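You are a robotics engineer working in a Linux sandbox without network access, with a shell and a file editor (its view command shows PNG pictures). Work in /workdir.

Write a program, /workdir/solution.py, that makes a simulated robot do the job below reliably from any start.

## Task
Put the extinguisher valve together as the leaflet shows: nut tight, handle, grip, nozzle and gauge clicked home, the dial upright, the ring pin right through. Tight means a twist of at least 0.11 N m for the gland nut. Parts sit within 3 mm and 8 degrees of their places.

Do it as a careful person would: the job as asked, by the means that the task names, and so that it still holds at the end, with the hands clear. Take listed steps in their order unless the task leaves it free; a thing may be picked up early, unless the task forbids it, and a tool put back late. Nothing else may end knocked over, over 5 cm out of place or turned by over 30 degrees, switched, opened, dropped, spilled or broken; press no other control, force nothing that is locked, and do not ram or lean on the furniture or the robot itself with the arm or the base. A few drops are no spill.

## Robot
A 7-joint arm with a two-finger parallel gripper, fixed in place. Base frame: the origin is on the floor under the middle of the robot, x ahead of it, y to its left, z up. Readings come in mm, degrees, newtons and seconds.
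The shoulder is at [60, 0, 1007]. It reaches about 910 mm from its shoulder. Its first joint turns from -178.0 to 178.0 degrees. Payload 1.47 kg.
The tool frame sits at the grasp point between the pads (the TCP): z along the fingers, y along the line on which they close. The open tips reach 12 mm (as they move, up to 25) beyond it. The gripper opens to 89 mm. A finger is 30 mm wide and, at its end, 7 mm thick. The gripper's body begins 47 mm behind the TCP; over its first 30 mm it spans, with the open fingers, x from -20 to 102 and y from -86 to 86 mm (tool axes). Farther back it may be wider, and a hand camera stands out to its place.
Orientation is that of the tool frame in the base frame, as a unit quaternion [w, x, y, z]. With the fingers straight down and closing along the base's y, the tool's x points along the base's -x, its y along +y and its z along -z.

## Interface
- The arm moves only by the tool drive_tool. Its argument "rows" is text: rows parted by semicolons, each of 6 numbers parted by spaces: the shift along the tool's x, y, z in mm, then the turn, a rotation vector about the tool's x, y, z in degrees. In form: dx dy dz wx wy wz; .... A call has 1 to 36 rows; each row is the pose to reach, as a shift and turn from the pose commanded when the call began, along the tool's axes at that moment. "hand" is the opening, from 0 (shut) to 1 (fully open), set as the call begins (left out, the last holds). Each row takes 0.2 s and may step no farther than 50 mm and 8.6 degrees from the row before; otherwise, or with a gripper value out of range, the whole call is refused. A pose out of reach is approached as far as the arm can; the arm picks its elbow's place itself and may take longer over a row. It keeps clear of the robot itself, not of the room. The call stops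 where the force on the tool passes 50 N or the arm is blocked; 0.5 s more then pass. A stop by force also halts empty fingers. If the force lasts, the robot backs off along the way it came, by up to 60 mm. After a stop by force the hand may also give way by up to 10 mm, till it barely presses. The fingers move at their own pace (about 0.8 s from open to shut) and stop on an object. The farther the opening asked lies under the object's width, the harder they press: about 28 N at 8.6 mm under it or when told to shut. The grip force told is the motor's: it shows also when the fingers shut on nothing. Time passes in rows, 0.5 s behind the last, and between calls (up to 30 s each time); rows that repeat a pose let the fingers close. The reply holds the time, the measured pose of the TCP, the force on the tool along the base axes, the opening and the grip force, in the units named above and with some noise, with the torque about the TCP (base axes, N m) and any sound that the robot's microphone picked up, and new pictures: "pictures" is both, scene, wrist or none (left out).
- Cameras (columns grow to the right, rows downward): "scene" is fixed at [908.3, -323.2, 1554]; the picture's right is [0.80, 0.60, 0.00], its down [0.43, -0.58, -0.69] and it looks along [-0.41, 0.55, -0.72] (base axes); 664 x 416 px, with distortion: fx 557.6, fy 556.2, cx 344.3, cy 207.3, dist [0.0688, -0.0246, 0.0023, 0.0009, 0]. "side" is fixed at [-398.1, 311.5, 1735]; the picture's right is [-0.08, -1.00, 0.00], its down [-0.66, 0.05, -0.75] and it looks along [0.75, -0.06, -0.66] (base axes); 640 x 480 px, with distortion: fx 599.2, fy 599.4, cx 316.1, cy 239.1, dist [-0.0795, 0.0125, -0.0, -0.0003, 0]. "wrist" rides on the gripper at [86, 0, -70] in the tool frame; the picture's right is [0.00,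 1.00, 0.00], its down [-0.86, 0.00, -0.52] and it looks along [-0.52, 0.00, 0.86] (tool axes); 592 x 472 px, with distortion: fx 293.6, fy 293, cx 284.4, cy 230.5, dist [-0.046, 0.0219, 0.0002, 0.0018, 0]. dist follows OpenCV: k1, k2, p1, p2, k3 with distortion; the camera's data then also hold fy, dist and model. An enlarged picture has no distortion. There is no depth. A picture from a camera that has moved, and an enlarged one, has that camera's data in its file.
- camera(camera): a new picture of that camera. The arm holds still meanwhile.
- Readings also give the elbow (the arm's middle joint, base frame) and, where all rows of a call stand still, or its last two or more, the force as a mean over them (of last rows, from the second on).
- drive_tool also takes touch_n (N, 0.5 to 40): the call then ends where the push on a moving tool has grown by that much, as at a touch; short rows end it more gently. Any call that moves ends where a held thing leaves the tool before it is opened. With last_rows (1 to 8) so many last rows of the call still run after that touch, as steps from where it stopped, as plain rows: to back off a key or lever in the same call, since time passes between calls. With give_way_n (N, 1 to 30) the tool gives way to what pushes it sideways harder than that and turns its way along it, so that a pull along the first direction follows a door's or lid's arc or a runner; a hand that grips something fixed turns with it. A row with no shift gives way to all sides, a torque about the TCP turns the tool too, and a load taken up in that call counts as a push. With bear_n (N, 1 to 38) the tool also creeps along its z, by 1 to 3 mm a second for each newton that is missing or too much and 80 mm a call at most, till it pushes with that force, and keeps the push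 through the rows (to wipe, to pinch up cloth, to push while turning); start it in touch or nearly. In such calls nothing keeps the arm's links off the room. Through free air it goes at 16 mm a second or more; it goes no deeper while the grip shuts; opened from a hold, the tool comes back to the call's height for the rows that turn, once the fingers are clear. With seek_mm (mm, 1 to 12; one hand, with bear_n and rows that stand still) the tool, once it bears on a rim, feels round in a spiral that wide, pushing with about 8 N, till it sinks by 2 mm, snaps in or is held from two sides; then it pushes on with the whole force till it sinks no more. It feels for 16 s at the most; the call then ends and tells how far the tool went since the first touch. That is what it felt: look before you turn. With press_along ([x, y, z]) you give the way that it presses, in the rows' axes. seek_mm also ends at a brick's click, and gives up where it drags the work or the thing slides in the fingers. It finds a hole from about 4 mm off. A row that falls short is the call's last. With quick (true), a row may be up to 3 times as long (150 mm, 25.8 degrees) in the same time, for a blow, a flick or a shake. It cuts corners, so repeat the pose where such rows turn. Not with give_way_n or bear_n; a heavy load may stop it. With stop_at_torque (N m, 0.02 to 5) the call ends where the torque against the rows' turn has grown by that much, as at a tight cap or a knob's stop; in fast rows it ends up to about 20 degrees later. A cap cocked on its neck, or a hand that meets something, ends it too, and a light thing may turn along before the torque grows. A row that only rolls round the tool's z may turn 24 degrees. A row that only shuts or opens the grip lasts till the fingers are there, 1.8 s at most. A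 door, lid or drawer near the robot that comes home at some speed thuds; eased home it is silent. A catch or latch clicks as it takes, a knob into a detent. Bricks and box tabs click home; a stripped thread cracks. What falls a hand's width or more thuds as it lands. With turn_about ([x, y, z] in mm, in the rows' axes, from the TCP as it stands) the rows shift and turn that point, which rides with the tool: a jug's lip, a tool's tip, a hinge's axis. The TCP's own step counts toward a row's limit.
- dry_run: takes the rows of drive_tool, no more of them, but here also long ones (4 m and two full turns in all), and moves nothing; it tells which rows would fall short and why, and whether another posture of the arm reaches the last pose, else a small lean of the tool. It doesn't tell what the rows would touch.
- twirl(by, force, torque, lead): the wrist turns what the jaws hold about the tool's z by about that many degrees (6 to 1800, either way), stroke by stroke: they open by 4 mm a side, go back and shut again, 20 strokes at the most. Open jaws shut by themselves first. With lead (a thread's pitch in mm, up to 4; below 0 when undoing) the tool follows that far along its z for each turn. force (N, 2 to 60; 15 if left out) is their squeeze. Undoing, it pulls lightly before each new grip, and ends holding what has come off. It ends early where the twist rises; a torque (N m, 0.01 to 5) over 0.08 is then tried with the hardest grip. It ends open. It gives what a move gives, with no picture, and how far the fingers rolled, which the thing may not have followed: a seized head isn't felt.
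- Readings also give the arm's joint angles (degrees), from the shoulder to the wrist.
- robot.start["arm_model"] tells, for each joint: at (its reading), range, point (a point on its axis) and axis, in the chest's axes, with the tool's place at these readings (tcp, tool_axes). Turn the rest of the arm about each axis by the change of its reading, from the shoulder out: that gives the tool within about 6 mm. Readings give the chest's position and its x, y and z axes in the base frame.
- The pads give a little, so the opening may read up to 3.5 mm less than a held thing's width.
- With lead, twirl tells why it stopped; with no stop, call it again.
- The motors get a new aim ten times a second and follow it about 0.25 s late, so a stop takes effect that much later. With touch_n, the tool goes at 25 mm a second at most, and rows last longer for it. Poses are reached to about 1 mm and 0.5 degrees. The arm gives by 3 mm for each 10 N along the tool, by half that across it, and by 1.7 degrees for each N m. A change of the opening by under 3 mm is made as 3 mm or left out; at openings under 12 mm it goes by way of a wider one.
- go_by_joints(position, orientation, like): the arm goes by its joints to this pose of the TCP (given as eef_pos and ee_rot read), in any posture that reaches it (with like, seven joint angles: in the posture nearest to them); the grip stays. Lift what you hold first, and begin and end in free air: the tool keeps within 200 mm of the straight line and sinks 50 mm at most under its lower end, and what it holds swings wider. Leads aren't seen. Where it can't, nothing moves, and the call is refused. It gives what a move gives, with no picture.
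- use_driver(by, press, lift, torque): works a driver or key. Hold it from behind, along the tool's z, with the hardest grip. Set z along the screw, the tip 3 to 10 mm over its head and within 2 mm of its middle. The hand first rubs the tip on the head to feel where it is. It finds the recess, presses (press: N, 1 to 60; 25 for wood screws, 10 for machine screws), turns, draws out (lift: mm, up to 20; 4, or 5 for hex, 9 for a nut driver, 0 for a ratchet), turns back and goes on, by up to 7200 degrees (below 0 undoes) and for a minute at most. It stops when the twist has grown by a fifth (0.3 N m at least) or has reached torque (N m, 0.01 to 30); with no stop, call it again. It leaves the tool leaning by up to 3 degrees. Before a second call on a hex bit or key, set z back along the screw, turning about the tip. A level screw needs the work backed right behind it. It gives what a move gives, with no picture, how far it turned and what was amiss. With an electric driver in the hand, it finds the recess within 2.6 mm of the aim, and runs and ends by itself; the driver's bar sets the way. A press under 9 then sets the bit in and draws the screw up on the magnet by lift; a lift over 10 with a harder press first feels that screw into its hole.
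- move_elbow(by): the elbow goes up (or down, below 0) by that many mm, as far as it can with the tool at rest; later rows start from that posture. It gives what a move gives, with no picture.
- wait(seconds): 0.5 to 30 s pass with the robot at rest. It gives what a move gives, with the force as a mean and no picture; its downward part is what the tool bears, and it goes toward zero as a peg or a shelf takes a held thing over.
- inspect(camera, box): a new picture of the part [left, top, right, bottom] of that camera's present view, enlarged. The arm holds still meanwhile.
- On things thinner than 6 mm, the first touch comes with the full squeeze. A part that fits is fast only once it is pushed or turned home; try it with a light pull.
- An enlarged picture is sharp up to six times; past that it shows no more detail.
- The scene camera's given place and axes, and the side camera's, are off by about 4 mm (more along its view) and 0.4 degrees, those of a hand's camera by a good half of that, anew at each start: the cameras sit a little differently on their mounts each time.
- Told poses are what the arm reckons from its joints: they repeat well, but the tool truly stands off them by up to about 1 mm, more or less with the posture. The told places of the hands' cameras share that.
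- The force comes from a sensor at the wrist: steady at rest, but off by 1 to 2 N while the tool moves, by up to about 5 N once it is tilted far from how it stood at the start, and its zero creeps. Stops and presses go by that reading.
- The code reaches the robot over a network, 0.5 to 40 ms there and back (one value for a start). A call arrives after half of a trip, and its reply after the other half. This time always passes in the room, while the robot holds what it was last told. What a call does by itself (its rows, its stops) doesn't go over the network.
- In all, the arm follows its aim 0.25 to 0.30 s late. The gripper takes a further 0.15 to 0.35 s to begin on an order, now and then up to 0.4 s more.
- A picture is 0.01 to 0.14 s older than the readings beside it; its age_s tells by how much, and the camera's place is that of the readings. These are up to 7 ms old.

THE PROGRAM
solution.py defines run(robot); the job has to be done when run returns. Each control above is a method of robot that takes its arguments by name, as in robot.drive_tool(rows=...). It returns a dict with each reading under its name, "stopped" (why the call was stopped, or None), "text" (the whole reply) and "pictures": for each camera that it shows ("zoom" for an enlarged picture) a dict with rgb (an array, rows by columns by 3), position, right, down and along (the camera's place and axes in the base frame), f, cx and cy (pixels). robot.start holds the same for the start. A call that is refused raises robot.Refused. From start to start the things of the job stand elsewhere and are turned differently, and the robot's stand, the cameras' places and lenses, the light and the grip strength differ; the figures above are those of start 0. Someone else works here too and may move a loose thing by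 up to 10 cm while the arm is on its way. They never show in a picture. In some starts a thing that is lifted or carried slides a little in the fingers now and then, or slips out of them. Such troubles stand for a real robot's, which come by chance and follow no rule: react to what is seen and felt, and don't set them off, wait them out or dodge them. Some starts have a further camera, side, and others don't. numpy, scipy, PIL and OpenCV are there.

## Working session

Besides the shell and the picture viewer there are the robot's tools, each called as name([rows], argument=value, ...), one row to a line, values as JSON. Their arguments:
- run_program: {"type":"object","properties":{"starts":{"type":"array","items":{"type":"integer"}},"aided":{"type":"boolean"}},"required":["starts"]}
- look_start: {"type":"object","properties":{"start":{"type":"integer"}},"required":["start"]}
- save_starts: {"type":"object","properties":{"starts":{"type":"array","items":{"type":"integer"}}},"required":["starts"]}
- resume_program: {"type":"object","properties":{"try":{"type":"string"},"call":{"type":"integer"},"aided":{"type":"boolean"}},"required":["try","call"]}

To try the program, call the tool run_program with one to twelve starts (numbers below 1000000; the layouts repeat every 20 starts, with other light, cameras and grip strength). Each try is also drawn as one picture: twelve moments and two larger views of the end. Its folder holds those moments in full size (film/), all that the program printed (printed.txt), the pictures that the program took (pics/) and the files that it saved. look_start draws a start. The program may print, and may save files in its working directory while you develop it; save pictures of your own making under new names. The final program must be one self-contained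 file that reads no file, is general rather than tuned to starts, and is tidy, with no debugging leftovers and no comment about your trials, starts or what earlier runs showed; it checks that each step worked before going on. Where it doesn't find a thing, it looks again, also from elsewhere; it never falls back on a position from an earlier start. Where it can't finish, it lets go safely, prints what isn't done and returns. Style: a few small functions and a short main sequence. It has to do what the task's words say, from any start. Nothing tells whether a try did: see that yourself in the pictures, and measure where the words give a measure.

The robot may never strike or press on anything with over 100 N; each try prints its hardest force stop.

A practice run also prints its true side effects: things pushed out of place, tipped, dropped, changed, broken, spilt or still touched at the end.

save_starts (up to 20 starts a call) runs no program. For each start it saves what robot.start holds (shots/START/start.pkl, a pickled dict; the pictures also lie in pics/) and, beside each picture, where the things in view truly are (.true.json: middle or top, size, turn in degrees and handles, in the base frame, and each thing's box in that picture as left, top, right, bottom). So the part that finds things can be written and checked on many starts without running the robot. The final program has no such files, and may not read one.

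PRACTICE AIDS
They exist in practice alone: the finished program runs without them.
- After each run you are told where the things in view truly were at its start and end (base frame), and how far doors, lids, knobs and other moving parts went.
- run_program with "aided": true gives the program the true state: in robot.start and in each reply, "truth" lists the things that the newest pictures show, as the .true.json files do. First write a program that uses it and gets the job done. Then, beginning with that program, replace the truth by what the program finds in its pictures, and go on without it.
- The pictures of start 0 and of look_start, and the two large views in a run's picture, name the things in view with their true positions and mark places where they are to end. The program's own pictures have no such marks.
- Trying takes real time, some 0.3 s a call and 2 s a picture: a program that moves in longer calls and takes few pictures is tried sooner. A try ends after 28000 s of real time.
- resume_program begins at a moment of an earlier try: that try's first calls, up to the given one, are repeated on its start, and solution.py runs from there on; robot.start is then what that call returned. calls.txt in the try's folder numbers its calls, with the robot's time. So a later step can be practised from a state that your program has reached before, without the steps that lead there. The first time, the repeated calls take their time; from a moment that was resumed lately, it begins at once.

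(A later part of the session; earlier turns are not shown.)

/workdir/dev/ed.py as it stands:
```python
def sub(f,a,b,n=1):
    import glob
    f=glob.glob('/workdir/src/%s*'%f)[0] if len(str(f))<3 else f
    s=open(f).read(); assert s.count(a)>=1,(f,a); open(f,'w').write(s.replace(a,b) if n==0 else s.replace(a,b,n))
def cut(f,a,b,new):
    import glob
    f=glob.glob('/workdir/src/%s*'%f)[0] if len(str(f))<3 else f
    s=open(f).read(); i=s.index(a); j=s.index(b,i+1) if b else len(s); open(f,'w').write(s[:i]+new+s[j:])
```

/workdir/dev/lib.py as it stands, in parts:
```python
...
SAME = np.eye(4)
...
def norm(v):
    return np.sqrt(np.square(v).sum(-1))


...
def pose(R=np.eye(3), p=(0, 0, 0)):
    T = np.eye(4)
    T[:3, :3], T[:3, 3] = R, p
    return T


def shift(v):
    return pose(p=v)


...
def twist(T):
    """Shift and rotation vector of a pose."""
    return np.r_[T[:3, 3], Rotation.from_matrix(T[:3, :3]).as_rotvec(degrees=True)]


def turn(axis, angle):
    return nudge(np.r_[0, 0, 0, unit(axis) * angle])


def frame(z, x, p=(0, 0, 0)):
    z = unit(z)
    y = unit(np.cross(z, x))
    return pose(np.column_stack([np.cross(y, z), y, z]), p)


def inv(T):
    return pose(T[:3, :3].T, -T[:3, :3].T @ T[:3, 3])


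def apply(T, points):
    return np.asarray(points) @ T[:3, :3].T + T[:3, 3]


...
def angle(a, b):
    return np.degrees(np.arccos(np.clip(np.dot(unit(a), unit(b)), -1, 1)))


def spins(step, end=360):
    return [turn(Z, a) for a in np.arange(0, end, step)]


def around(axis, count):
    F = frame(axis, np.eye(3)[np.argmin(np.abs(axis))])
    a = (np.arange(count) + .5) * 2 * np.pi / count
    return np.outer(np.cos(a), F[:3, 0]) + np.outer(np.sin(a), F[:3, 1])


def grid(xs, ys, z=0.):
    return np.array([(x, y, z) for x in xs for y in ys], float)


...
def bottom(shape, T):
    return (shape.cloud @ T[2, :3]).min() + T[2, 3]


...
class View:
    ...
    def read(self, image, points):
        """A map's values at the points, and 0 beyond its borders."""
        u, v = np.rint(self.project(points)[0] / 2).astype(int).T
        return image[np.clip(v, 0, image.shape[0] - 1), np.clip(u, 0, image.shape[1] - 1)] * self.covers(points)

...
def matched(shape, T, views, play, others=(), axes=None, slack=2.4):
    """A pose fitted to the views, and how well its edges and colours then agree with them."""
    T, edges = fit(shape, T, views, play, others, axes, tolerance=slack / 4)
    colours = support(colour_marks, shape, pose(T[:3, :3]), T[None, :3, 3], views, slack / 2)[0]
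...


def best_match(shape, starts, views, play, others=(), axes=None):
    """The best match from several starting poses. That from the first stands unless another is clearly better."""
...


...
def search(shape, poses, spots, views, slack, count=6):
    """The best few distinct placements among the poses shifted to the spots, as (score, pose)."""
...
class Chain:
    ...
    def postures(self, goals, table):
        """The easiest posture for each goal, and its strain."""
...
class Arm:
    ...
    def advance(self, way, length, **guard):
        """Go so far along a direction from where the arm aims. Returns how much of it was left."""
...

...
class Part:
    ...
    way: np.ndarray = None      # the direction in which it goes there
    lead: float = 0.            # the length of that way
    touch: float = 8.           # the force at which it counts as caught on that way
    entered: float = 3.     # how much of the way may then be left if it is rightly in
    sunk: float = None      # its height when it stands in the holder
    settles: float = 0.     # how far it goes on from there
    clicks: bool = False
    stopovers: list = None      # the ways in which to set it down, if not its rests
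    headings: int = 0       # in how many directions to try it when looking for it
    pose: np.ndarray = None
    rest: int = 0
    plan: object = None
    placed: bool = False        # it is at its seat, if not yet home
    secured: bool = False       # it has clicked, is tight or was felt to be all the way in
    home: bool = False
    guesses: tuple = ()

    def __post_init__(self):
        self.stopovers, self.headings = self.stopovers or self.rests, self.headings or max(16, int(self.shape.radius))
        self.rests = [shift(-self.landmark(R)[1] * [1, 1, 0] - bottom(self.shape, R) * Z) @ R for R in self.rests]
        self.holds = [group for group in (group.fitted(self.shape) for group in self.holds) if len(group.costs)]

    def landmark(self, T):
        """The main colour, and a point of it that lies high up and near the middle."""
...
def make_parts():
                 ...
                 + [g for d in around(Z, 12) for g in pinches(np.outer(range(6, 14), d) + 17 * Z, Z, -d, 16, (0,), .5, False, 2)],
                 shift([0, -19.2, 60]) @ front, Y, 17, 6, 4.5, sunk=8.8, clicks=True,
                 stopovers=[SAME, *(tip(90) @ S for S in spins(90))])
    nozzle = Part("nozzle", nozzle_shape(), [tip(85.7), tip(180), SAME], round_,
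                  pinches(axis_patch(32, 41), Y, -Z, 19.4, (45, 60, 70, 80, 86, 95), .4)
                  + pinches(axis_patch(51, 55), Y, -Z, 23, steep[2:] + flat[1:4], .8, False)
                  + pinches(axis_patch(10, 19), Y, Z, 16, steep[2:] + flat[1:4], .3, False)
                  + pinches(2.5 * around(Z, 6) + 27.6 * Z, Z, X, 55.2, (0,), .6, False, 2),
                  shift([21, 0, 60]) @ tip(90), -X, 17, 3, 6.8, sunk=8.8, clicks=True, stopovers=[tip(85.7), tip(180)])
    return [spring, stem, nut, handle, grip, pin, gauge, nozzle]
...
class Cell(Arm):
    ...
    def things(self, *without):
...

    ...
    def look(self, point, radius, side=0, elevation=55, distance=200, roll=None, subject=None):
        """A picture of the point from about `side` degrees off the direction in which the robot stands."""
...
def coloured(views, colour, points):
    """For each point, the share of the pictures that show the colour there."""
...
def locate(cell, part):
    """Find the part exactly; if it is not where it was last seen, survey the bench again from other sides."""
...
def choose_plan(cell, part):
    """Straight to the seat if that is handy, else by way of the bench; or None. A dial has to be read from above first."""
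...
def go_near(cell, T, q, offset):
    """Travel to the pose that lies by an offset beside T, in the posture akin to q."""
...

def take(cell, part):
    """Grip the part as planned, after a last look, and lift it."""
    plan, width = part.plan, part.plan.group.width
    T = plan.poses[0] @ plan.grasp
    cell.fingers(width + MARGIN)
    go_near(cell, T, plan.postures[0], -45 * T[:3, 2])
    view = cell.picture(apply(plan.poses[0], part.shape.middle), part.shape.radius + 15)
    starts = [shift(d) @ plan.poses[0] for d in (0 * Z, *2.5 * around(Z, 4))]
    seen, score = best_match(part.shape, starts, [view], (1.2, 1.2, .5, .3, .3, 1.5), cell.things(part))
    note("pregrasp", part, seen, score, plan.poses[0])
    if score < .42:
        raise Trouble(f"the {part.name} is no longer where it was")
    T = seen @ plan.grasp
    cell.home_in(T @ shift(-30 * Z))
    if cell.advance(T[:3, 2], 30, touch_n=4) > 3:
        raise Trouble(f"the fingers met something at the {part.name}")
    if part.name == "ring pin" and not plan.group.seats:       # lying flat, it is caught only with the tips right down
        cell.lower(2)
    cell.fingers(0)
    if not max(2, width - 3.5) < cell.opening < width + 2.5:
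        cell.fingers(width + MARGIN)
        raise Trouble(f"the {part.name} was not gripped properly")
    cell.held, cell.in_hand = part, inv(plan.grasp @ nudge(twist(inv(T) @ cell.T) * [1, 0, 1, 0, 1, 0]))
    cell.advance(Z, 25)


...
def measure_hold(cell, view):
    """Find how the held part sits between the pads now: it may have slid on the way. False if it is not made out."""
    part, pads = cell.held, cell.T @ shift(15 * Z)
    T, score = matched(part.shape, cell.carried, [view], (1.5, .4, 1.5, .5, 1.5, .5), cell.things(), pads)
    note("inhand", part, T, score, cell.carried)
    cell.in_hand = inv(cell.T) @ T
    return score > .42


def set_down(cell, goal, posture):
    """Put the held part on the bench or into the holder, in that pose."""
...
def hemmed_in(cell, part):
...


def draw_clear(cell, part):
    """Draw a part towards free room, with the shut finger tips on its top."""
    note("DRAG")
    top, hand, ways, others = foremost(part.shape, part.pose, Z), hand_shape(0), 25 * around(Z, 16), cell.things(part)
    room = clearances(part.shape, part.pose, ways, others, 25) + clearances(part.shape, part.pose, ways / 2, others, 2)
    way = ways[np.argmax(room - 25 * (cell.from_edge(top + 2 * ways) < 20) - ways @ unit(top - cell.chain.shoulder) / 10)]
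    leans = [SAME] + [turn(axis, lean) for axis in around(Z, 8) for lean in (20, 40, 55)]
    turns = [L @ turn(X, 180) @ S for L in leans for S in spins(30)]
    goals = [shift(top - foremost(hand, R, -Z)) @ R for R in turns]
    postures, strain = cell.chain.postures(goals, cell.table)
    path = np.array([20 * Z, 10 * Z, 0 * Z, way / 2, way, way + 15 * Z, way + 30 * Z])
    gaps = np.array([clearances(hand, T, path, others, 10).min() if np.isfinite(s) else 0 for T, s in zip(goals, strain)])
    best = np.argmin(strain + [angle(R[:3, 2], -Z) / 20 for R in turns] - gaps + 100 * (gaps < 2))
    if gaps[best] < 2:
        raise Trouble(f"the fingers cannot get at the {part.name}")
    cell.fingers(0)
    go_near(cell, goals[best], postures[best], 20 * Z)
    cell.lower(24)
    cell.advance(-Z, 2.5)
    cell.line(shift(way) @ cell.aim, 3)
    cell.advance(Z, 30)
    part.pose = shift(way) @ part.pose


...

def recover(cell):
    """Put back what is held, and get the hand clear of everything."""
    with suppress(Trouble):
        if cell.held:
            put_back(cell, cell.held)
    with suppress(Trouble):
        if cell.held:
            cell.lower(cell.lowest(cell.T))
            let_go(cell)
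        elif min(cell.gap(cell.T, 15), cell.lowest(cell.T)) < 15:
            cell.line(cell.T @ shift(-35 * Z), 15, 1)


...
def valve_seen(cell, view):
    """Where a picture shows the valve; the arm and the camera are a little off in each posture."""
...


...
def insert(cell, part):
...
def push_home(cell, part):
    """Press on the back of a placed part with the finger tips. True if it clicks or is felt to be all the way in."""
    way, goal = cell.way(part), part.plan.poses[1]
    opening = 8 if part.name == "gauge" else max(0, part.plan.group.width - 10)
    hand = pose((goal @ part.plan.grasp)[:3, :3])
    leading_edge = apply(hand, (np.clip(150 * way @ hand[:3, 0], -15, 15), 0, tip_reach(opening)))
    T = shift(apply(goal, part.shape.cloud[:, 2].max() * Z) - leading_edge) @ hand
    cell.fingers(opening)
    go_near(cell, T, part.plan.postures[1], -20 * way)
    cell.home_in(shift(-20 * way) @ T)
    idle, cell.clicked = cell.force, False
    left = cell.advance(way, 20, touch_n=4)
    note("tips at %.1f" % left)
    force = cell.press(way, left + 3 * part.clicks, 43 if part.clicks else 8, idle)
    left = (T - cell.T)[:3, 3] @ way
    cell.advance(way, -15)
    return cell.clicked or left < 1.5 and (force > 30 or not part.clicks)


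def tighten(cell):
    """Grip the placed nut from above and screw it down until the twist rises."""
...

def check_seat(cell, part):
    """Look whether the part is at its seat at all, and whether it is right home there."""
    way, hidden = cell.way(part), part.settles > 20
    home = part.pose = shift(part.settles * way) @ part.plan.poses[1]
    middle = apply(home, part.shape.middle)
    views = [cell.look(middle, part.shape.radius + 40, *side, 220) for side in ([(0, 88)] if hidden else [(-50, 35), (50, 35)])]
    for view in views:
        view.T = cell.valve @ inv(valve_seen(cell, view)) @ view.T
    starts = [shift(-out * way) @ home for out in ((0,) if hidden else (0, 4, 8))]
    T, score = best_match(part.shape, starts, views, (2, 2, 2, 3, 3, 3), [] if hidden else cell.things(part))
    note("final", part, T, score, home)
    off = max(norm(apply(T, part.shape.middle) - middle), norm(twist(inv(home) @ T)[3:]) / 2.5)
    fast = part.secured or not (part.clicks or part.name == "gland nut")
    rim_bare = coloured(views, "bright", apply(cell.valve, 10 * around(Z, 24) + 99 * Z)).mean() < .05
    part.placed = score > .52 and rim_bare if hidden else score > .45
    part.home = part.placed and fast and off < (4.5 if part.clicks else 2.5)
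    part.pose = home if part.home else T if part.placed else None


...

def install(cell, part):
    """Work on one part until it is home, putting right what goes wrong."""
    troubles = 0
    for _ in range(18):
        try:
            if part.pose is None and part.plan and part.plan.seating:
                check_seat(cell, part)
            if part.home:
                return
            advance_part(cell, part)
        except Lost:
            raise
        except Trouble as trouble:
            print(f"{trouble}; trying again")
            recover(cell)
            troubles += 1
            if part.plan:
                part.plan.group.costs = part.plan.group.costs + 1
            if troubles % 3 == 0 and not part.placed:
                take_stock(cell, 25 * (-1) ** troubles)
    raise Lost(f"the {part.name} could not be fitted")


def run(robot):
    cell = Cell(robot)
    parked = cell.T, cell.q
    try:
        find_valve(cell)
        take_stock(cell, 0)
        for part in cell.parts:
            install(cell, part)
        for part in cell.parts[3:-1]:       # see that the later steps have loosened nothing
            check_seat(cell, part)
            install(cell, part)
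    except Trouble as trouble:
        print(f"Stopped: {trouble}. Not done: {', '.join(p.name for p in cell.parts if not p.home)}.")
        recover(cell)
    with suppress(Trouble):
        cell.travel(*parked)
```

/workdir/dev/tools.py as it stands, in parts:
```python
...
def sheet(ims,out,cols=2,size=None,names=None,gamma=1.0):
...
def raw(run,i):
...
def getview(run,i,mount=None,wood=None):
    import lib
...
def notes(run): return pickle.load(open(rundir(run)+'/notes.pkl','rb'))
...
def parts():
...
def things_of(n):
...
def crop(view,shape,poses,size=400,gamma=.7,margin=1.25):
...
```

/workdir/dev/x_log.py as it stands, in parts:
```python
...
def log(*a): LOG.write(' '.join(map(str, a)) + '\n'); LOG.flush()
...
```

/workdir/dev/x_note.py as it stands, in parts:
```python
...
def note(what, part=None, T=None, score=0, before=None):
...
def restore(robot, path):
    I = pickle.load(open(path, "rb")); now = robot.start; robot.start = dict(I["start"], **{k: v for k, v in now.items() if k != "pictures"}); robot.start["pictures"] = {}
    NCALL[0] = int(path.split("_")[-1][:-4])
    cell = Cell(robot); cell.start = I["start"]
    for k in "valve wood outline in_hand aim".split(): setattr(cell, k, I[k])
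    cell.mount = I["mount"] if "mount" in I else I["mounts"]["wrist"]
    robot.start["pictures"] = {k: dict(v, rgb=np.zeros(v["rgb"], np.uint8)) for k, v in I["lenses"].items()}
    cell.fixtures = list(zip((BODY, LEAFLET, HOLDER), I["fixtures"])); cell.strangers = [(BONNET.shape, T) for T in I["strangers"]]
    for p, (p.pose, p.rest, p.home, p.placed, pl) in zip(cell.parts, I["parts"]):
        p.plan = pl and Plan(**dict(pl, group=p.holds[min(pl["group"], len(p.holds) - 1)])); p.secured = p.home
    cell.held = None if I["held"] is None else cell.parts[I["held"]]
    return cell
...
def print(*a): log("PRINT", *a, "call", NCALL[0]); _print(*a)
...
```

View /workdir/v/a.png

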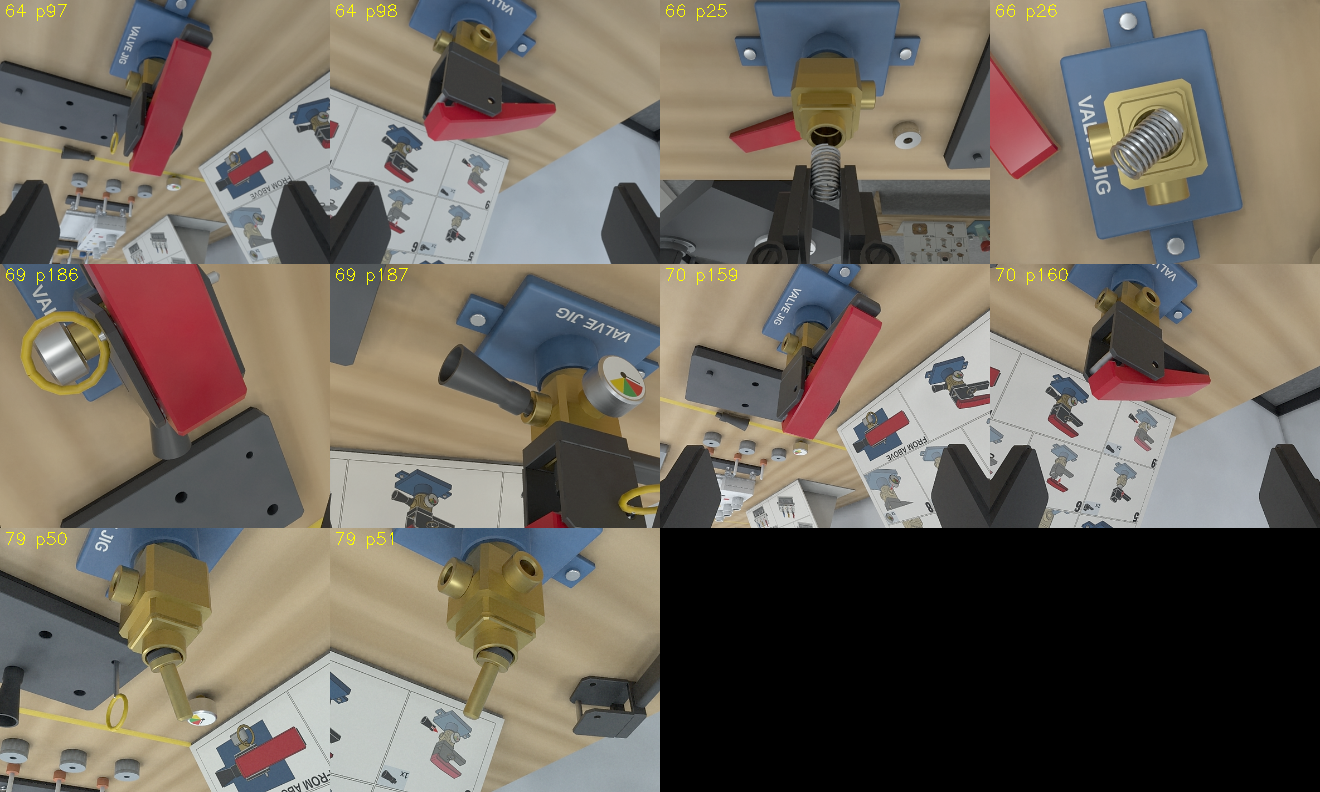

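```bash
cd /workdir; sed -n '/DROPPED nozzle/,$p' runs/037_start69/log.txt | grep -E "^PLAN|^  [a-z]|DRAG|PRINT" | cut -c1-135; sed -n '/DROPPED nozzle/,$p' runs/037_start69/log.txt | awk '/^  host/{n++} {a[NR]=$0; if (/^  host/) last=NR} END{for(i=last;i<last+50;i++) print substr(a[i],5,140)}' | sed -E 's/t=[0-9.]+ r=[0-9]+ //; s/ +/ /g'
```

```text
PRINT the nozzle slipped out of the fingers; trying again call 723
  final nozzle p160 0.12 moved [ 0.1 -0.5 -0.4] turn [0.  0.1 0. ] err [ 81.4  -8.3 -32.1] tilt 85/90
PLAN nozzle rest 0 SEAT 4.5 w 19.4 tilts [15, 24] at [130. -10.  26.] call 764
  pregrasp nozzle p175 0.89 moved [-0.1 -0.4  0.1] turn [-0.1  0.  -0. ] err [-0.1  1.8  1. ] tilt 85/86
  inhand nozzle p176 0.77 moved [ 0.   0.  -0.4] turn [-0.   0.4 -0. ] err [-0.3  1.4  1.2] tilt 89/89
  host  p176 0.00 moved [-0.3  0.1 -0.4] turn [-0. -0. -0.]
  left 8.7  call 782
  left 7.6  call 794
  left 7.0  call 806
  inhand nozzle p177 0.73 moved [ 0.4  0.3 -0.6] turn [-0.  -0.1  0. ] err [1.3 1.3 2.1] tilt 91/90
  host  p177 0.00 moved [-0.1 -0.2 -0.5] turn [-0.  0. -0.]
  left 6.9  call 812
  left 5.6  call 824
  pressed -7.0  call 840
  final nozzle p179 0.58 moved [ 4.2 -0.8 -0.7] turn [ 0.2  0.3 -0. ] err [-0.5 -1.1  0.2] tilt 94/90
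  tips at 2.8  call 855
  final nozzle p181 0.51 moved [ 4.1 -0.5 -0.6] turn [ 0.1  0.5 -0. ] err [-0.4 -1.4  0.1] tilt 95/89
  tips at 3.3  call 885
  final nozzle p183 0.53 moved [ 4.4 -0.6 -0.5] turn [ 0.5  0.6 -0. ] err [ 0.1 -2.   0.1] tilt 95/89
  tips at 4.0  call 914
  final nozzle p185 0.41 moved [-0.2 -0.4 -0.3] turn [ 0.7  0.9 -0. ] err [ 4.6 -3.6 -0.1] tilt 95/89
  final nozzle p187 0.41 moved [ 4.4 -0.3 -1.2] turn [ 0.7  0.1 -0. ] err [ 0.  -3.8  0.7] tilt 95/90
PRINT Stopped: the nozzle was not found. Not done: nozzle. call 1026
st p177 0.00 moved [-0.1 -0.2 -0.5] turn [-0. 0. -0.]
810 [drive] [75. -5.7 81.4] w 20.0 F [-0.1 0.9 1.4] | [66. 2. 62.] 91/-137.0 tool [-1.3 -2. 23. ] 
811 [drive] [76.6 -6.6 81.6] w 20.0 F [0.1 1.1 1.5] | [67. 0. 62.] 91/-137.0 tool [-1.5 -1.4 23.1] 
812 [drive] [65.6 -7. 81.6] w 20.0 F [0.8 0.9 1.4] | [57. 1. 62.] 90/-137.0 tool [-1.1 -2.4 23.3] stopped in row 6: the f
ft 6.9 call 812
813 [drive] [67.9 -5.5 82.4] w 20.0 F [-0.1 1. 1.4] | [59. 2. 63.] 90/-137.0 tool [-1.4 -1.8 23. ] 
814 [drive] [65.9 -6.1 82.3] w 20.0 F [0.4 0.8 1.3] | [57. 1. 62.] 90/-137.0 tool [-1.2 -1.5 23.8] stopped in row 3: the f
815 [drive] [68.6 -6. 81.4] w 20.0 F [-0.1 0.9 1.6] | [59. 1. 61.] 90/-138.0 tool [-1.2 -1.2 23.8] 
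816 [drive] [65.4 -5.8 81.3] w 20.0 F [0.8 1.3 1.1] | [57. 1. 62.] 91/-136.0 tool [-1.2 -1.2 22.6] stopped in row 4: the f
817 [drive] [68.6 -7. 80.2] w 20.0 F [-0. 1.1 1.4] | [59. -0. 60.] 91/-136.0 tool [-1.2 -0.8 23.5] 
818 [drive] [65.5 -6.7 80.3] w 20.0 F [0.3 1.5 1.5] | [57. 1. 61.] 92/-136.0 tool [-1.2 -2.1 22.9] stopped in row 4: the f
819 [drive] [68.9 -8.8 81.4] w 20.0 F [-0.1 0.9 1.4] | [60. -1. 62.] 92/-136.0 tool [-1. -2.1 22.9] 
820 [drive] [65.1 -8.1 80.8] w 20.0 F [0.4 0.8 1.4] | [57. -0. 61.] 92/-138.0 tool [-0.6 -2. 23.2] stopped in row 4: the f
821 [drive] [68. -7.7 82.7] w 20.0 F [-0.1 1.1 1.3] | [60. 0. 63.] 92/-138.0 tool [-0.1 -2.3 23. ] 
822 [drive] [64.2 -7.8 82.4] w 19.5 F [0.9 1.2 1.1] | [57. -0. 62.] 90/-139.0 tool [ 0.3 -1.6 23.4] stopped in row 4: the f
823 [drive] [67.3 -7.6 82.4] w 19.5 F [-0. 1. 1.4] | [59. -0. 62.] 90/-139.0 tool [ 0.1 -1.4 23.4] 
824 [drive] [64.2 -8. 82.4] w 19.5 F [0.8 1.6 1.3] | [57. -0. 62.] 90/-139.0 tool [ 0.3 -1.7 23.4] stopped in row 3: the f
ft 5.6 call 824
825 [drive] [64.1 -8.1 82.6] w 19.5 F [2.7 1.9 1.1] | [57. -0. 62.] 90/-140.0 tool [ 0.4 -1.8 23.6] 
826 [drive] [63.4 -8.2 82.7] w 19.5 F [5.1 1.3 0.5] | [56. 0. 62.] 89/-140.0 tool [ 0.3 -2.5 23.9] 
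827 [drive] [62.9 -8.4 82.8] w 19.5 F [7. 1.7 0.9] | [55. -0. 62.] 89/-140.0 tool [ 0.1 -2. 23.9] 
828 [drive] [62.5 -8.2 82.9] w 19.5 F [8.8 0.8 0.8] | [55. -0. 63.] 89/-141.0 tool [ 0.1 -2. 22.9] 
829 [drive] [62. -8.3 83. ] w 19.5 F [10.6 0.8 1.6] | [55. -0. 63.] 89/-141.0 tool [ 0.5 -2.1 22.9] 
830 [drive] [61.7 -8.7 83.4] w 19.5 F [12.9 1.8 1.3] | [54. -1. 63.] 88/-142.0 tool [ 0.1 -1.7 23.3] 
831 [drive] [61.5 -8.8 83.4] w 19.5 F [14.7 0.3 2.5] | [54. -1. 63.] 88/-142.0 tool [ 0.3 -1.7 23.3] 
832 [drive] [61.3 -8.6 82.9] w 19.5 F [16.6 -0.7 2.9] | [54. -0. 62.] 89/-141.0 tool [-0.1 -2. 24. ] 
833 [drive] [61. -8.7 83. ] w 19.5 F [18.8 -0.1 1.8] | [54. -0. 63.] 89/-141.0 tool [-0.2 -2.4 23.2] 
834 [drive] [59.8 -8.5 82.9] w 19.5 F [20.5 -0.1 2.3] | [53. -1. 63.] 89/-141.0 tool [ 0.2 -1.5 22.7] 
835 [drive] [59.5 -8.5 83. ] w 19.5 F [22.4 -1.1 2.3] | [53. -1. 63.] 89/-142.0 tool [ 0.5 -1.4 22.6] 
836 [drive] [56.9 -8.7 83.5] w 18.9 F [22.3 -0.9 3.3] | [52. -0. 63.] 88/-142.0 tool [ 2.4 -2.2 22.8] 
837 [drive] [56.7 -8.5 83.6] w 18.9 F [24.5 -0.9 2.9] | [52. -0. 63.] 88/-142.0 tool [ 2.5 -2.1 22.8] 
838 [drive] [56.4 -8.5 83.5] w 18.9 F [26.4 -0.6 3.4] | [52. -0. 63.] 88/-142.0 tool [ 2.7 -2. 22.6] 
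839 [drive] [50.6 -7.1 82.8] w 17.3 F [24.7 2.2 1.9] | [52. 0. 62.] 90/-139.0 tool [ 7.7 -1.3 21.1] 
840 [drive] [50.6 -7. 82.8] w 17.3 F [1.3 0.9 0.9] | [52. -0. 62.] 90/-139.0 tool [ 8.3 -0.6 20.7] 
essed -7.0 call 840
841 [drive] [50.6 -6.9 82.9] w 26.9 F [0.2 0.9 1.5] | [52. -2. 60.] 94/-138.0 
842 [drive] [ 62.9 -17.1 119.6] w 26.9 F [-0.1 1. 1.5] | [52. -2. 60.] 94/-138.0 
843 [drive] [ 62.6 -17.4 182.8] w 26.9 F [-0.1 0.8 1.6] | [52. -2. 60.] 94/-138.0 
844 [go_by] [ 32.8 -104.6 185.7] w 26.9 F [-0.5 0.1 1.2] | [52. -2. 60.] 94/-138.0 
845 [drive] [ 33.5 -104.2 125.8] w 26.9 F [-0.6 0.3 1.6] | [52. -2. 60.] 94/-138.0 
846 [drive] [ 33.3 -104.1 125.1] w 88.8 F [-0.5 0.1 1.3] | [52. -2. 60.] 94/-138.0 
847 [picture 178]
848 [drive] [ 32.8 -103.8 153.5] w 88.8 F [-0.7 -0. 1.5] | [52. -2. 60.] 94/-138.0 
849 [go_by] [ 83.7 -66.5 159.1] w 88.8 F [-0. 0.8 1.4] | [52. -2. 60.] 94/-138.0 
850 [picture 179]
nal nozzle p179 0.58 moved [ 4.2 -0.8 -0.7] turn [ 0.2 0.3 -0. ] err [-0.5 -1.1 0.2] tilt 94/90
KPOINT nozzle 850
851 [drive] [ 83.6 -66.9 159.1] w 9.9 F [0.1 0.8 1.4] | [52. -2. 60.] 94/-138.0 
852 [go_by] [118.9 -5.1 136.2] w 9.9 F [-0.1 0.9 1.7] | [52. -2. 60.] 94/-138.0 
853 [drive] [118.7 -4.9 77.4] w 9.9 F [-0.1 1.2 1.7] | [52. -2. 60.] 94/-138.0 
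```

```bash
cd /workdir; cat > /tmp/j.py <<'EOF'
from tools import *
from lib import *
import re
P=parts()[7]; ims=[]; names=[]
for d in sorted(glob.glob('/workdir/runs/03[1-7]_start*')):
    run=tuple(map(int,re.findall(r'(\d+)_start(\d+)',d)[0]))
    L=open(d+'/log.txt').read()
    for n in notes(run):
        if n['what']=='inhand' and n['part']==7 and norm(n['T'][:3,3]-apply(n['valve'],60*Z))<60:
            v=getview(run,n['pic'],None,n['wood']); pads=n['hand']@shift(15*Z); V=n['valve']
            T,s=matched(P.shape,n['before'],[v],(1.5,.8,1.5,4,1.5,4),things_of(n),pads)
            after=re.findall(r'left (\S+)',L.split('nozzle p%d '%n['pic'])[1].split('inhand')[0].split('final')[0])
            tip=lambda U:apply(inv(V),U[:3,3]); ax=lambda U:np.degrees(U[:3,2]@V[:3,:3])[1:]
            print(run,'w%.1f'%v.raw['opening'],'tilt',int(angle(n['hand'][:3,2],-Z)),'s %.2f>%.2f'%(n['score'],s),'dtip',(tip(T)-tip(n['T']))[1:].round(1),'axis',ax(n['T']).round(1),ax(T).round(1),' '.join(after))
            if run in ((37,69),(36,54),(36,41)): ims.append(crop(v,P.shape,[T,n['T']],430)); names.append(str(run))
sheet(ims[:6],'v/a.png',3,names=names)
EOF
dev/py /tmp/j.py
```

```text
(31, 10) w20.9 tilt 19 s 0.94>0.92 dtip [-0.2  0.1] axis [0.1 0.2] [0.3 0.1] 9.0 8.1 6.2
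(31, 11) w20.4 tilt 60 s 0.96>0.96 dtip [-0.2  0.2] axis [ 0.2 -0.1] [ 0.5 -0.4] 6.7
(31, 4) w20.0 tilt 46 s 0.97>0.97 dtip [0.5 0.1] axis [-0.3 -0. ] [-1.  -0.2] 6.0
(31, 6) w21.1 tilt 19 s 0.93>0.92 dtip [-0.  -0.1] axis [0.1 0.3] [0.4 0.2] 8.1 7.0 6.1
(31, 8) w19.7 tilt 24 s 0.90>0.92 dtip [-0.  -0.1] axis [-0.2  0. ] [-0.4  0. ] 7.0 7.0 6.0
(31, 9) w21.1 tilt 19 s 0.94>0.98 dtip [ 0.7 -0.2] axis [0.1 0.1] [-1.3  0.2] 6.8 6.4Traceback (most recent call last):
  File "/tmp/j.py", line 8, in <module>
    for n in notes(run):
             ~~~~~^^^^^
  File "/workdir/dev/tools.py", line 58, in notes
    def notes(run): return pickle.load(open(rundir(run)+'/notes.pkl','rb'))
                                       ~~~~^^^^^^^^^^^^^^^^^^^^^^^^^^^^^^^
FileNotFoundError: [Errno 2] No such file or directory: '/workdir/runs/032_start11/notes.pkl'
```

View /workdir/v/a.png

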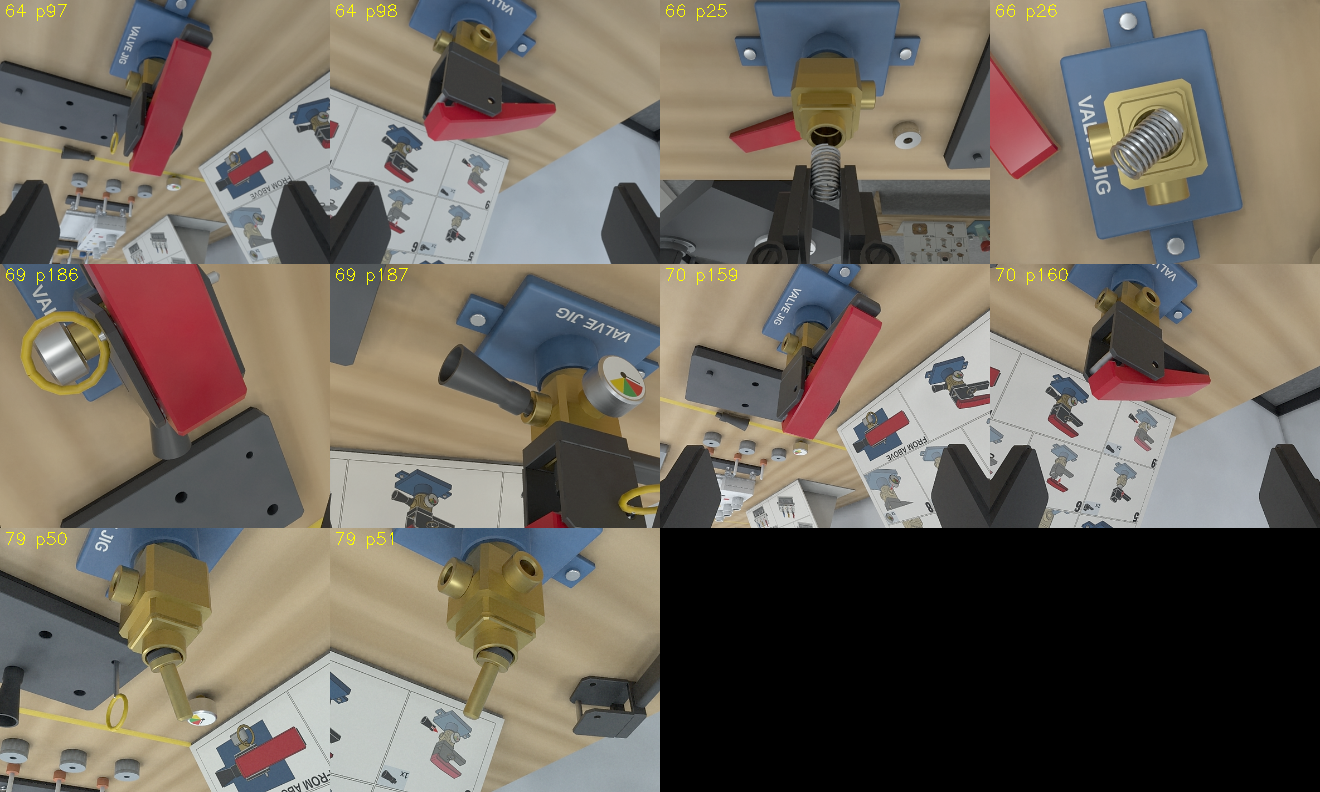

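```bash
cd /workdir; sed -i 's/03\[1-7\]_start/03[3-7]_start/' /tmp/j.py; dev/py /tmp/j.py
```

```text
(33, 15) w20.0 tilt 9 s 0.86>0.89 dtip [-0.  0.] axis [-0.1 -0.1] [-0.3 -0.1] 7.6 7.2 5.8
(33, 19) w20.8 tilt 44 s 0.94>0.94 dtip [0.3 0. ] axis [-0.1  0.3] [-0.8  0.3] 8.0 7.3 6.5
(35, 16) w20.4 tilt 45 s 0.96>0.96 dtip [-0.1  0. ] axis [-0.   0.4] [0.3 0.5] 7.4 6.4
(35, 2) w20.1 tilt 45 s 0.92>0.97 dtip [0.4 0. ] axis [-0.3 -0.4] [-0.8 -0.4] 6.3
(35, 3) w20.8 tilt 15 s 0.87>0.94 dtip [-0.2  0.2] axis [0.2 0.1] [ 1.1 -0.2] 6.9 8.0 6.0
(35, 5) w20.0 tilt 44 s 0.93>0.93 dtip [-0.8 -0. ] axis [-0.1  0.1] [1.  0.1] 6.9 5.6
(36, 41) w20.5 tilt 52 s 0.97>0.97 dtip [0.1 0. ] axis [-0.1  0. ] [-0.2 -0. ] 7.9 6.6
(36, 47) w19.5 tilt 45 s 0.98>0.98 dtip [ 0.4 -0. ] axis [-0.2 -0.3] [-0.7 -0.3] 5.7
(36, 52) w19.8 tilt 44 s 0.98>0.98 dtip [-0.4  0. ] axis [0.2 0. ] [0.8 0. ] 7.7 7.0 5.8
(36, 53) w20.1 tilt 46 s 0.97>0.97 dtip [0.1 0. ] axis [-0.1  0. ] [-0.2 -0. ] 7.1 7.7 5.6
(36, 54) w20.4 tilt 15 s 0.41>0.41 dtip [0.2 0. ] axis [ 0.2 -0. ] [-0.2  0.1] 
(36, 54) w20.0 tilt 19 s 0.91>0.94 dtip [ 0.3 -0.1] axis [-0.1 -0. ] [-0.5 -0.1] 7.4 6.4
(36, 58) w20.4 tilt 44 s 0.98>0.93 dtip [0.1 0. ] axis [ 0.1 -0.2] [-0.  -0.2] 7.5 7.2 6.3
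(37, 69) w20.3 tilt 24 s 0.77>0.95 dtip [0.3 0.2] axis [-0.2  0.8] [-1.5  0.8] 8.7 7.6 7.0
(37, 69) w20.0 tilt 25 s 0.73>0.95 dtip [1.2 0.5] axis [-0.2 -0.2] [-3.2 -1.1] 6.9 5.6
```

```bash
cd /workdir; cp -r src /tmp/src_036; cat > /tmp/e.py <<'EOF'
from ed import *
sub(5,'''    headings: int = 0       # in how many directions to try it when looking for it
''','''    headings: int = 0       # in how many directions to try it when looking for it
    wobble: float = .5      # how far it may swing towards a pad
''')
sub(5,'''    plan: object = None
    placed: bool = False        # it is at its seat, if not yet home
''','''    plan: object = None
    seating: object = None      # the last plan that led to its seat
    placed: bool = False        # it is at its seat, if not yet home
    pushes: int = 0         # how often it was pushed or turned there since
''')
sub(5,"sunk=8.8, clicks=True, stopovers=[tip(85.7), tip(180)])","sunk=8.8, clicks=True, wobble=3,\n                  stopovers=[tip(85.7), tip(180)])")
sub(9,"(1.5, .4, 1.5, .5, 1.5, .5), cell.things(), pads)","(1.5, .4, 1.5, part.wobble, 1.5, part.wobble), cell.things(), pads)")
sub(9,'''def take(cell, part):
    """Grip the part as planned, after a last look, and lift it."""
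''','''def perched(cell, part):
    return part.pose is not None and bottom(part.shape, part.pose) > cell.table + 35


def take(cell, part):
    """Grip the part as planned, after a last look, and lift it or draw it off the valve."""
''')
sub(9,"    cell.advance(Z, 25)\n","    cell.advance(*((-cell.way(part), part.lead) if perched(cell, part) else (Z, 25)))\n")
sub(9,'''    way, goal = cell.way(part), part.plan.poses[1]
    opening = 8 if part.name == "gauge" else max(0, part.plan.group.width - 10)
    hand = pose((goal @ part.plan.grasp)[:3, :3])
''','''    way, plan, goal = cell.way(part), part.seating, part.seating.poses[1]
    opening = 8 if part.name == "gauge" else max(0, plan.group.width - 10)
    hand = pose((goal @ plan.grasp)[:3, :3])
''')
sub(9,"    go_near(cell, T, part.plan.postures[1], -20 * way)","    go_near(cell, T, plan.postures[1], -20 * way)")
cut(9,"def check_seat(cell, part):","def install(",'''def seat_views(cell, part, sides=((-50, 35), (50, 35))):
    """Pictures of a part's seat, each set right by the valve body in it."""
    middle = apply(part.seating.poses[1], part.shape.middle)
    views = [cell.look(middle, part.shape.radius + 40, *side, 220) for side in sides]
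    for view in views:
        view.T = cell.valve @ inv(valve_seen(cell, view)) @ view.T
    return views


def find_perched(cell, part, views):
    """The pose in which the part hangs askew at its seat, or None."""
    way, seat, others = cell.way(part), part.seating.poses[1], cell.things(part)
    axes = frame(way, cell.valve[:3, :3] @ (X + Z), apply(seat, part.shape.middle))
    spots = apply(axes, np.vstack([grid(*[range(-15, 16, 3)] * 2, out) for out in np.arange(12, -part.lead, -3)]))
    upright, found = pose(seat[:3, :3]) @ shift(-part.shape.middle), []
    for lean in (0, 6, 12, 18, 24, 32, 42, 54, 66, 78, 90):
        poses = [turn((axes @ S)[:3, 0], lean) @ upright for S in spins(30 if lean else 360)]
        found += search(part.shape, poses, spots, views, 3, 1)
    fits = [matched(part.shape, T, views, (3, 3, 3, 8, 8, 8), others) for _, T in sorted(found, key=lambda f: -f[0])[:5]]
    T, score = max(fits, key=lambda f: f[1], default=(None, 0))
    note("perched", part, T, score, seat)
    return T if score > .6 else None


def check_seat(cell, part):
    """Look whether the part is right home, or straight at its seat and worth a push, or has to be taken off again."""
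    way, hidden = cell.way(part), part.settles > 20
    home = part.pose = shift(part.settles * way) @ part.seating.poses[1]
    views = seat_views(cell, part, [(0, 88)]) if hidden else seat_views(cell, part)
    starts = [shift(-out * way) @ home for out in ((0,) if hidden else (0, 4, 8))]
    T, score = best_match(part.shape, starts, views, (2, 2, 2, 3, 3, 3), [] if hidden else cell.things(part))
    note("final", part, T, score, home)
    off = max(norm(apply(T, part.shape.middle) - apply(home, part.shape.middle)), norm(twist(inv(home) @ T)[3:]) / 2.5)
    fast = part.secured or not (part.clicks or part.name == "gland nut")
    rim_bare = coloured(views, "bright", apply(cell.valve, 10 * around(Z, 24) + 99 * Z)).mean() < .05
    there = score > .52 and rim_bare if hidden else score > .45
    part.home = there and fast and off < (4.5 if part.clicks else 2.5)
    part.placed = part.home or there and part.pushes < 2
    if not part.home:
        part.pose = T if part.placed else find_perched(cell, part, seat_views(cell, part) if hidden else views)


def advance_part(cell, part):
    """Bring the part one stage nearer to being home."""
    if part.placed:
        part.pushes += 1
        part.secured = tighten(cell) if part.name == "gland nut" else push_home(cell, part)
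    else:
        if not perched(cell, part):
            locate(cell, part)
        part.plan, part.secured, part.pushes = choose_plan(cell, part), False, 0
        if not part.plan or part.plan.cost > 15 and hemmed_in(cell, part):
            return draw_clear(cell, part)
        note("plan", part)
        take(cell, part)
        if not part.plan.seating:
            return set_down(cell, part.plan.poses[1], part.plan.postures[1])
        part.seating = part.plan
        part.secured = insert(cell, part)
    check_seat(cell, part)


''')
sub(9,'''            if part.pose is None and part.plan and part.plan.seating:
''','''            if part.pose is None and part.seating:
''')
sub(9,'''            recover(cell)
            troubles += 1
''','''            recover(cell)
            troubles += 1
            if perched(cell, part):
                part.pose = None
''')
sub(9,"for part in cell.parts[3:-1]:","for part in cell.parts[4:-1]:")
sub(9,'''    cell.advance(Z, 30)
    part.pose = shift(way) @ part.pose
''','''    cell.advance(Z, 30)
    part.pose = None if perched(cell, part) else shift(way) @ part.pose
''')
sub('dev/x_note.py',"p.secured = p.home","p.secured = p.home; p.seating = p.plan if p.plan and p.plan.seating else None")
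EOF
dev/py /tmp/e.py; bash dev/build.sh dev/x_log.py dev/x_note.py; cat dev/t14.py | head -20
cat > dev/t31.py <<'EOF'
"""t31.py K: find_perched on logged seat checks where the part was not at its seat"""
from tools import *
import lib, re, time
from lib import *
from t14 import load_cell
import types
last=[]
lib.note=lambda w,p=None,T=None,s=0,b=None: last.append((T,s))
cases=[]
for d in sorted(glob.glob('/workdir/runs/03[4-7]_start*')):
    run=tuple(map(int,re.findall(r'(\d+)_start(\d+)',d)[0]))
    cases+=[(run,n) for n in notes(run) if n['what']=='final' and n['part'] and (n['score']<.6 or norm(n['T'][:3,3]-n['before'][:3,3])>3 and n['part']!=2)]
out=[]
for run,n in cases[int(sys.argv[1])::2]:
    part=parts()[n['part']]; V=n['valve']; th=things_of(n)
    cell=types.SimpleNamespace(valve=V,way=lambda p:V[:3,:3]@p.way,things=lambda *p:th,moving=lambda T:[0],T=SAME)
    part.seating=types.SimpleNamespace(poses=[0,shift(-part.settles*cell.way(part))@n['before']])
    views=[getview(run,k,None,n['wood']) for k in (n['pic']-1,n['pic'])]
    for v in views: v.T=V@inv(valve_seen(cell,v))@v.T
    t=time.time(); find_perched(cell,part,views); T,s=last[-1]; c=np.array(n['truth']['centre'])
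    near=norm(c-apply(n['before'],part.shape.middle))<35
    if near: print(run,part.name,'%.2f>%.2f'%(n['score'],s),'err',None if T is None else (apply(T,part.shape.middle)-c).round(1),'tilt',n['truth'].get('tilt'),None if T is None else round(angle(T[:3,2],Z)),'%ds'%(time.time()-t))
    else: out.append('%s %.2f'%(part.name.split()[-1],s))
print('absent:',', '.join(sorted(out)))
EOF
(dev/py dev/t31.py 0 > /tmp/o0 2>&1 & dev/py dev/t31.py 1 > /tmp/o1 2>&1; wait; cat /tmp/o0 /tmp/o1)
```

```text
"""t14.py RUN START CHECKPOINT FIRSTPIC [sheet]: replay a survey"""
from tools import *
import lib
from lib import *
def load_cell(run,start,c):
    I=pickle.load(open(f'{rundir((run,start))}/c_{c}.pkl','rb'))
    cell=Cell(FakeRobot(start))
    for k in "valve wood outline in_hand aim".split(): setattr(cell,k,I[k])
    cell.mount=I["mount"] if "mount" in I else I["mounts"]["wrist"]
    cell.fixtures=list(zip((BODY,LEAFLET,HOLDER),I["fixtures"])); cell.strangers=[(BONNET.shape,T) for T in I["strangers"]]
    for p,(p.pose,p.rest,p.home,p.placed,pl) in zip(cell.parts,I["parts"]): pass
    return cell
if __name__=='__main__':
    run,start,c,p0=map(int,sys.argv[1:5])
    cell=load_cell(run,start,c)
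    views=cell.screened([getview((run,start),k,None,cell.wood) for k in range(p0,p0+12)])
    if len(sys.argv)>5: sheet([v.rgb for v in views],'v/a.png',4,(400,320),list(range(p0,p0+12)))
    find_fixtures(cell,views)
    print('outline',len(cell.outline),[apply(inv(cell.valve),T[:3,3]).round(0) for _,T in cell.fixtures])
    fl=apply(inv(cell.valve),floor_spots(cell)); print(fl.min(0),fl.max(0))
(37, 64) grip 0.27>0.80 err [ 0.2  0.1 -0.2] tilt 24 23 0s
(37, 69) nozzle 0.51>0.97 err [-0.9 -1.4 -2.2] tilt 95 96 0s
(37, 69) nozzle 0.41>0.95 err [-0.1 -0.7 -1.9] tilt 95 95 1s
(37, 79) stem 0.46>0.87 err [-1.7  2.1 -0. ] tilt 25 26 0s
(37, 79) stem 0.39>0.88 err [-1.7  1.7 -0.2] tilt 27 27 0s
absent: gauge 0.48, gauge 0.56, gauge 0.61, grip 0.00, grip 0.00, grip 0.00, grip 0.00, grip 0.00, grip 0.00, grip 0.00, grip 0.00, handle 0.38, handle 0.38, nozzle 0.40, nut 0.49, nut 0.50, nut 0.54, nut 0.57, nut 0.62, nut 0.64, nut 0.72, pin 0.34, pin 0.35, pin 0.35, pin 0.42, pin 0.44, pin 0.51, pin 0.53, pin 0.54, pin 0.57, pin 0.59, stem 0.56, stem 0.66, stem 0.68, stem 0.74, stem 0.74, stem 0.77
(37, 69) nozzle 0.58>0.97 err [-0.3 -1.  -1.5] tilt 94 94 0s
(37, 69) nozzle 0.53>0.94 err [-0.9 -0.8 -2.1] tilt 95 95 1s
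(37, 69) nozzle 0.41>0.82 err [-1.  -1.8 -1. ] tilt 95 98 0s
(37, 70) grip 0.31>0.86 err [-0.1  0.3 -1.2] tilt 23 23 0s
(37, 79) stem 0.39>0.79 err [-2.1  1.6 -0.9] tilt 27 28 0s
absent: gauge 0.55, gauge 0.56, grip 0.00, grip 0.00, grip 0.00, grip 0.00, grip 0.00, grip 0.00, grip 0.00, handle 0.00, handle 0.39, nozzle 0.20, nozzle 0.30, nozzle 0.40, nozzle 0.43, nut 0.50, nut 0.52, nut 0.57, nut 0.61, nut 0.66, nut 0.66, pin 0.38, pin 0.46, pin 0.49, pin 0.49, pin 0.51, pin 0.53, pin 0.55, pin 0.59, stem 0.59, stem 0.66, stem 0.67, stem 0.67, stem 0.69, stem 0.69, stem 0.70
```

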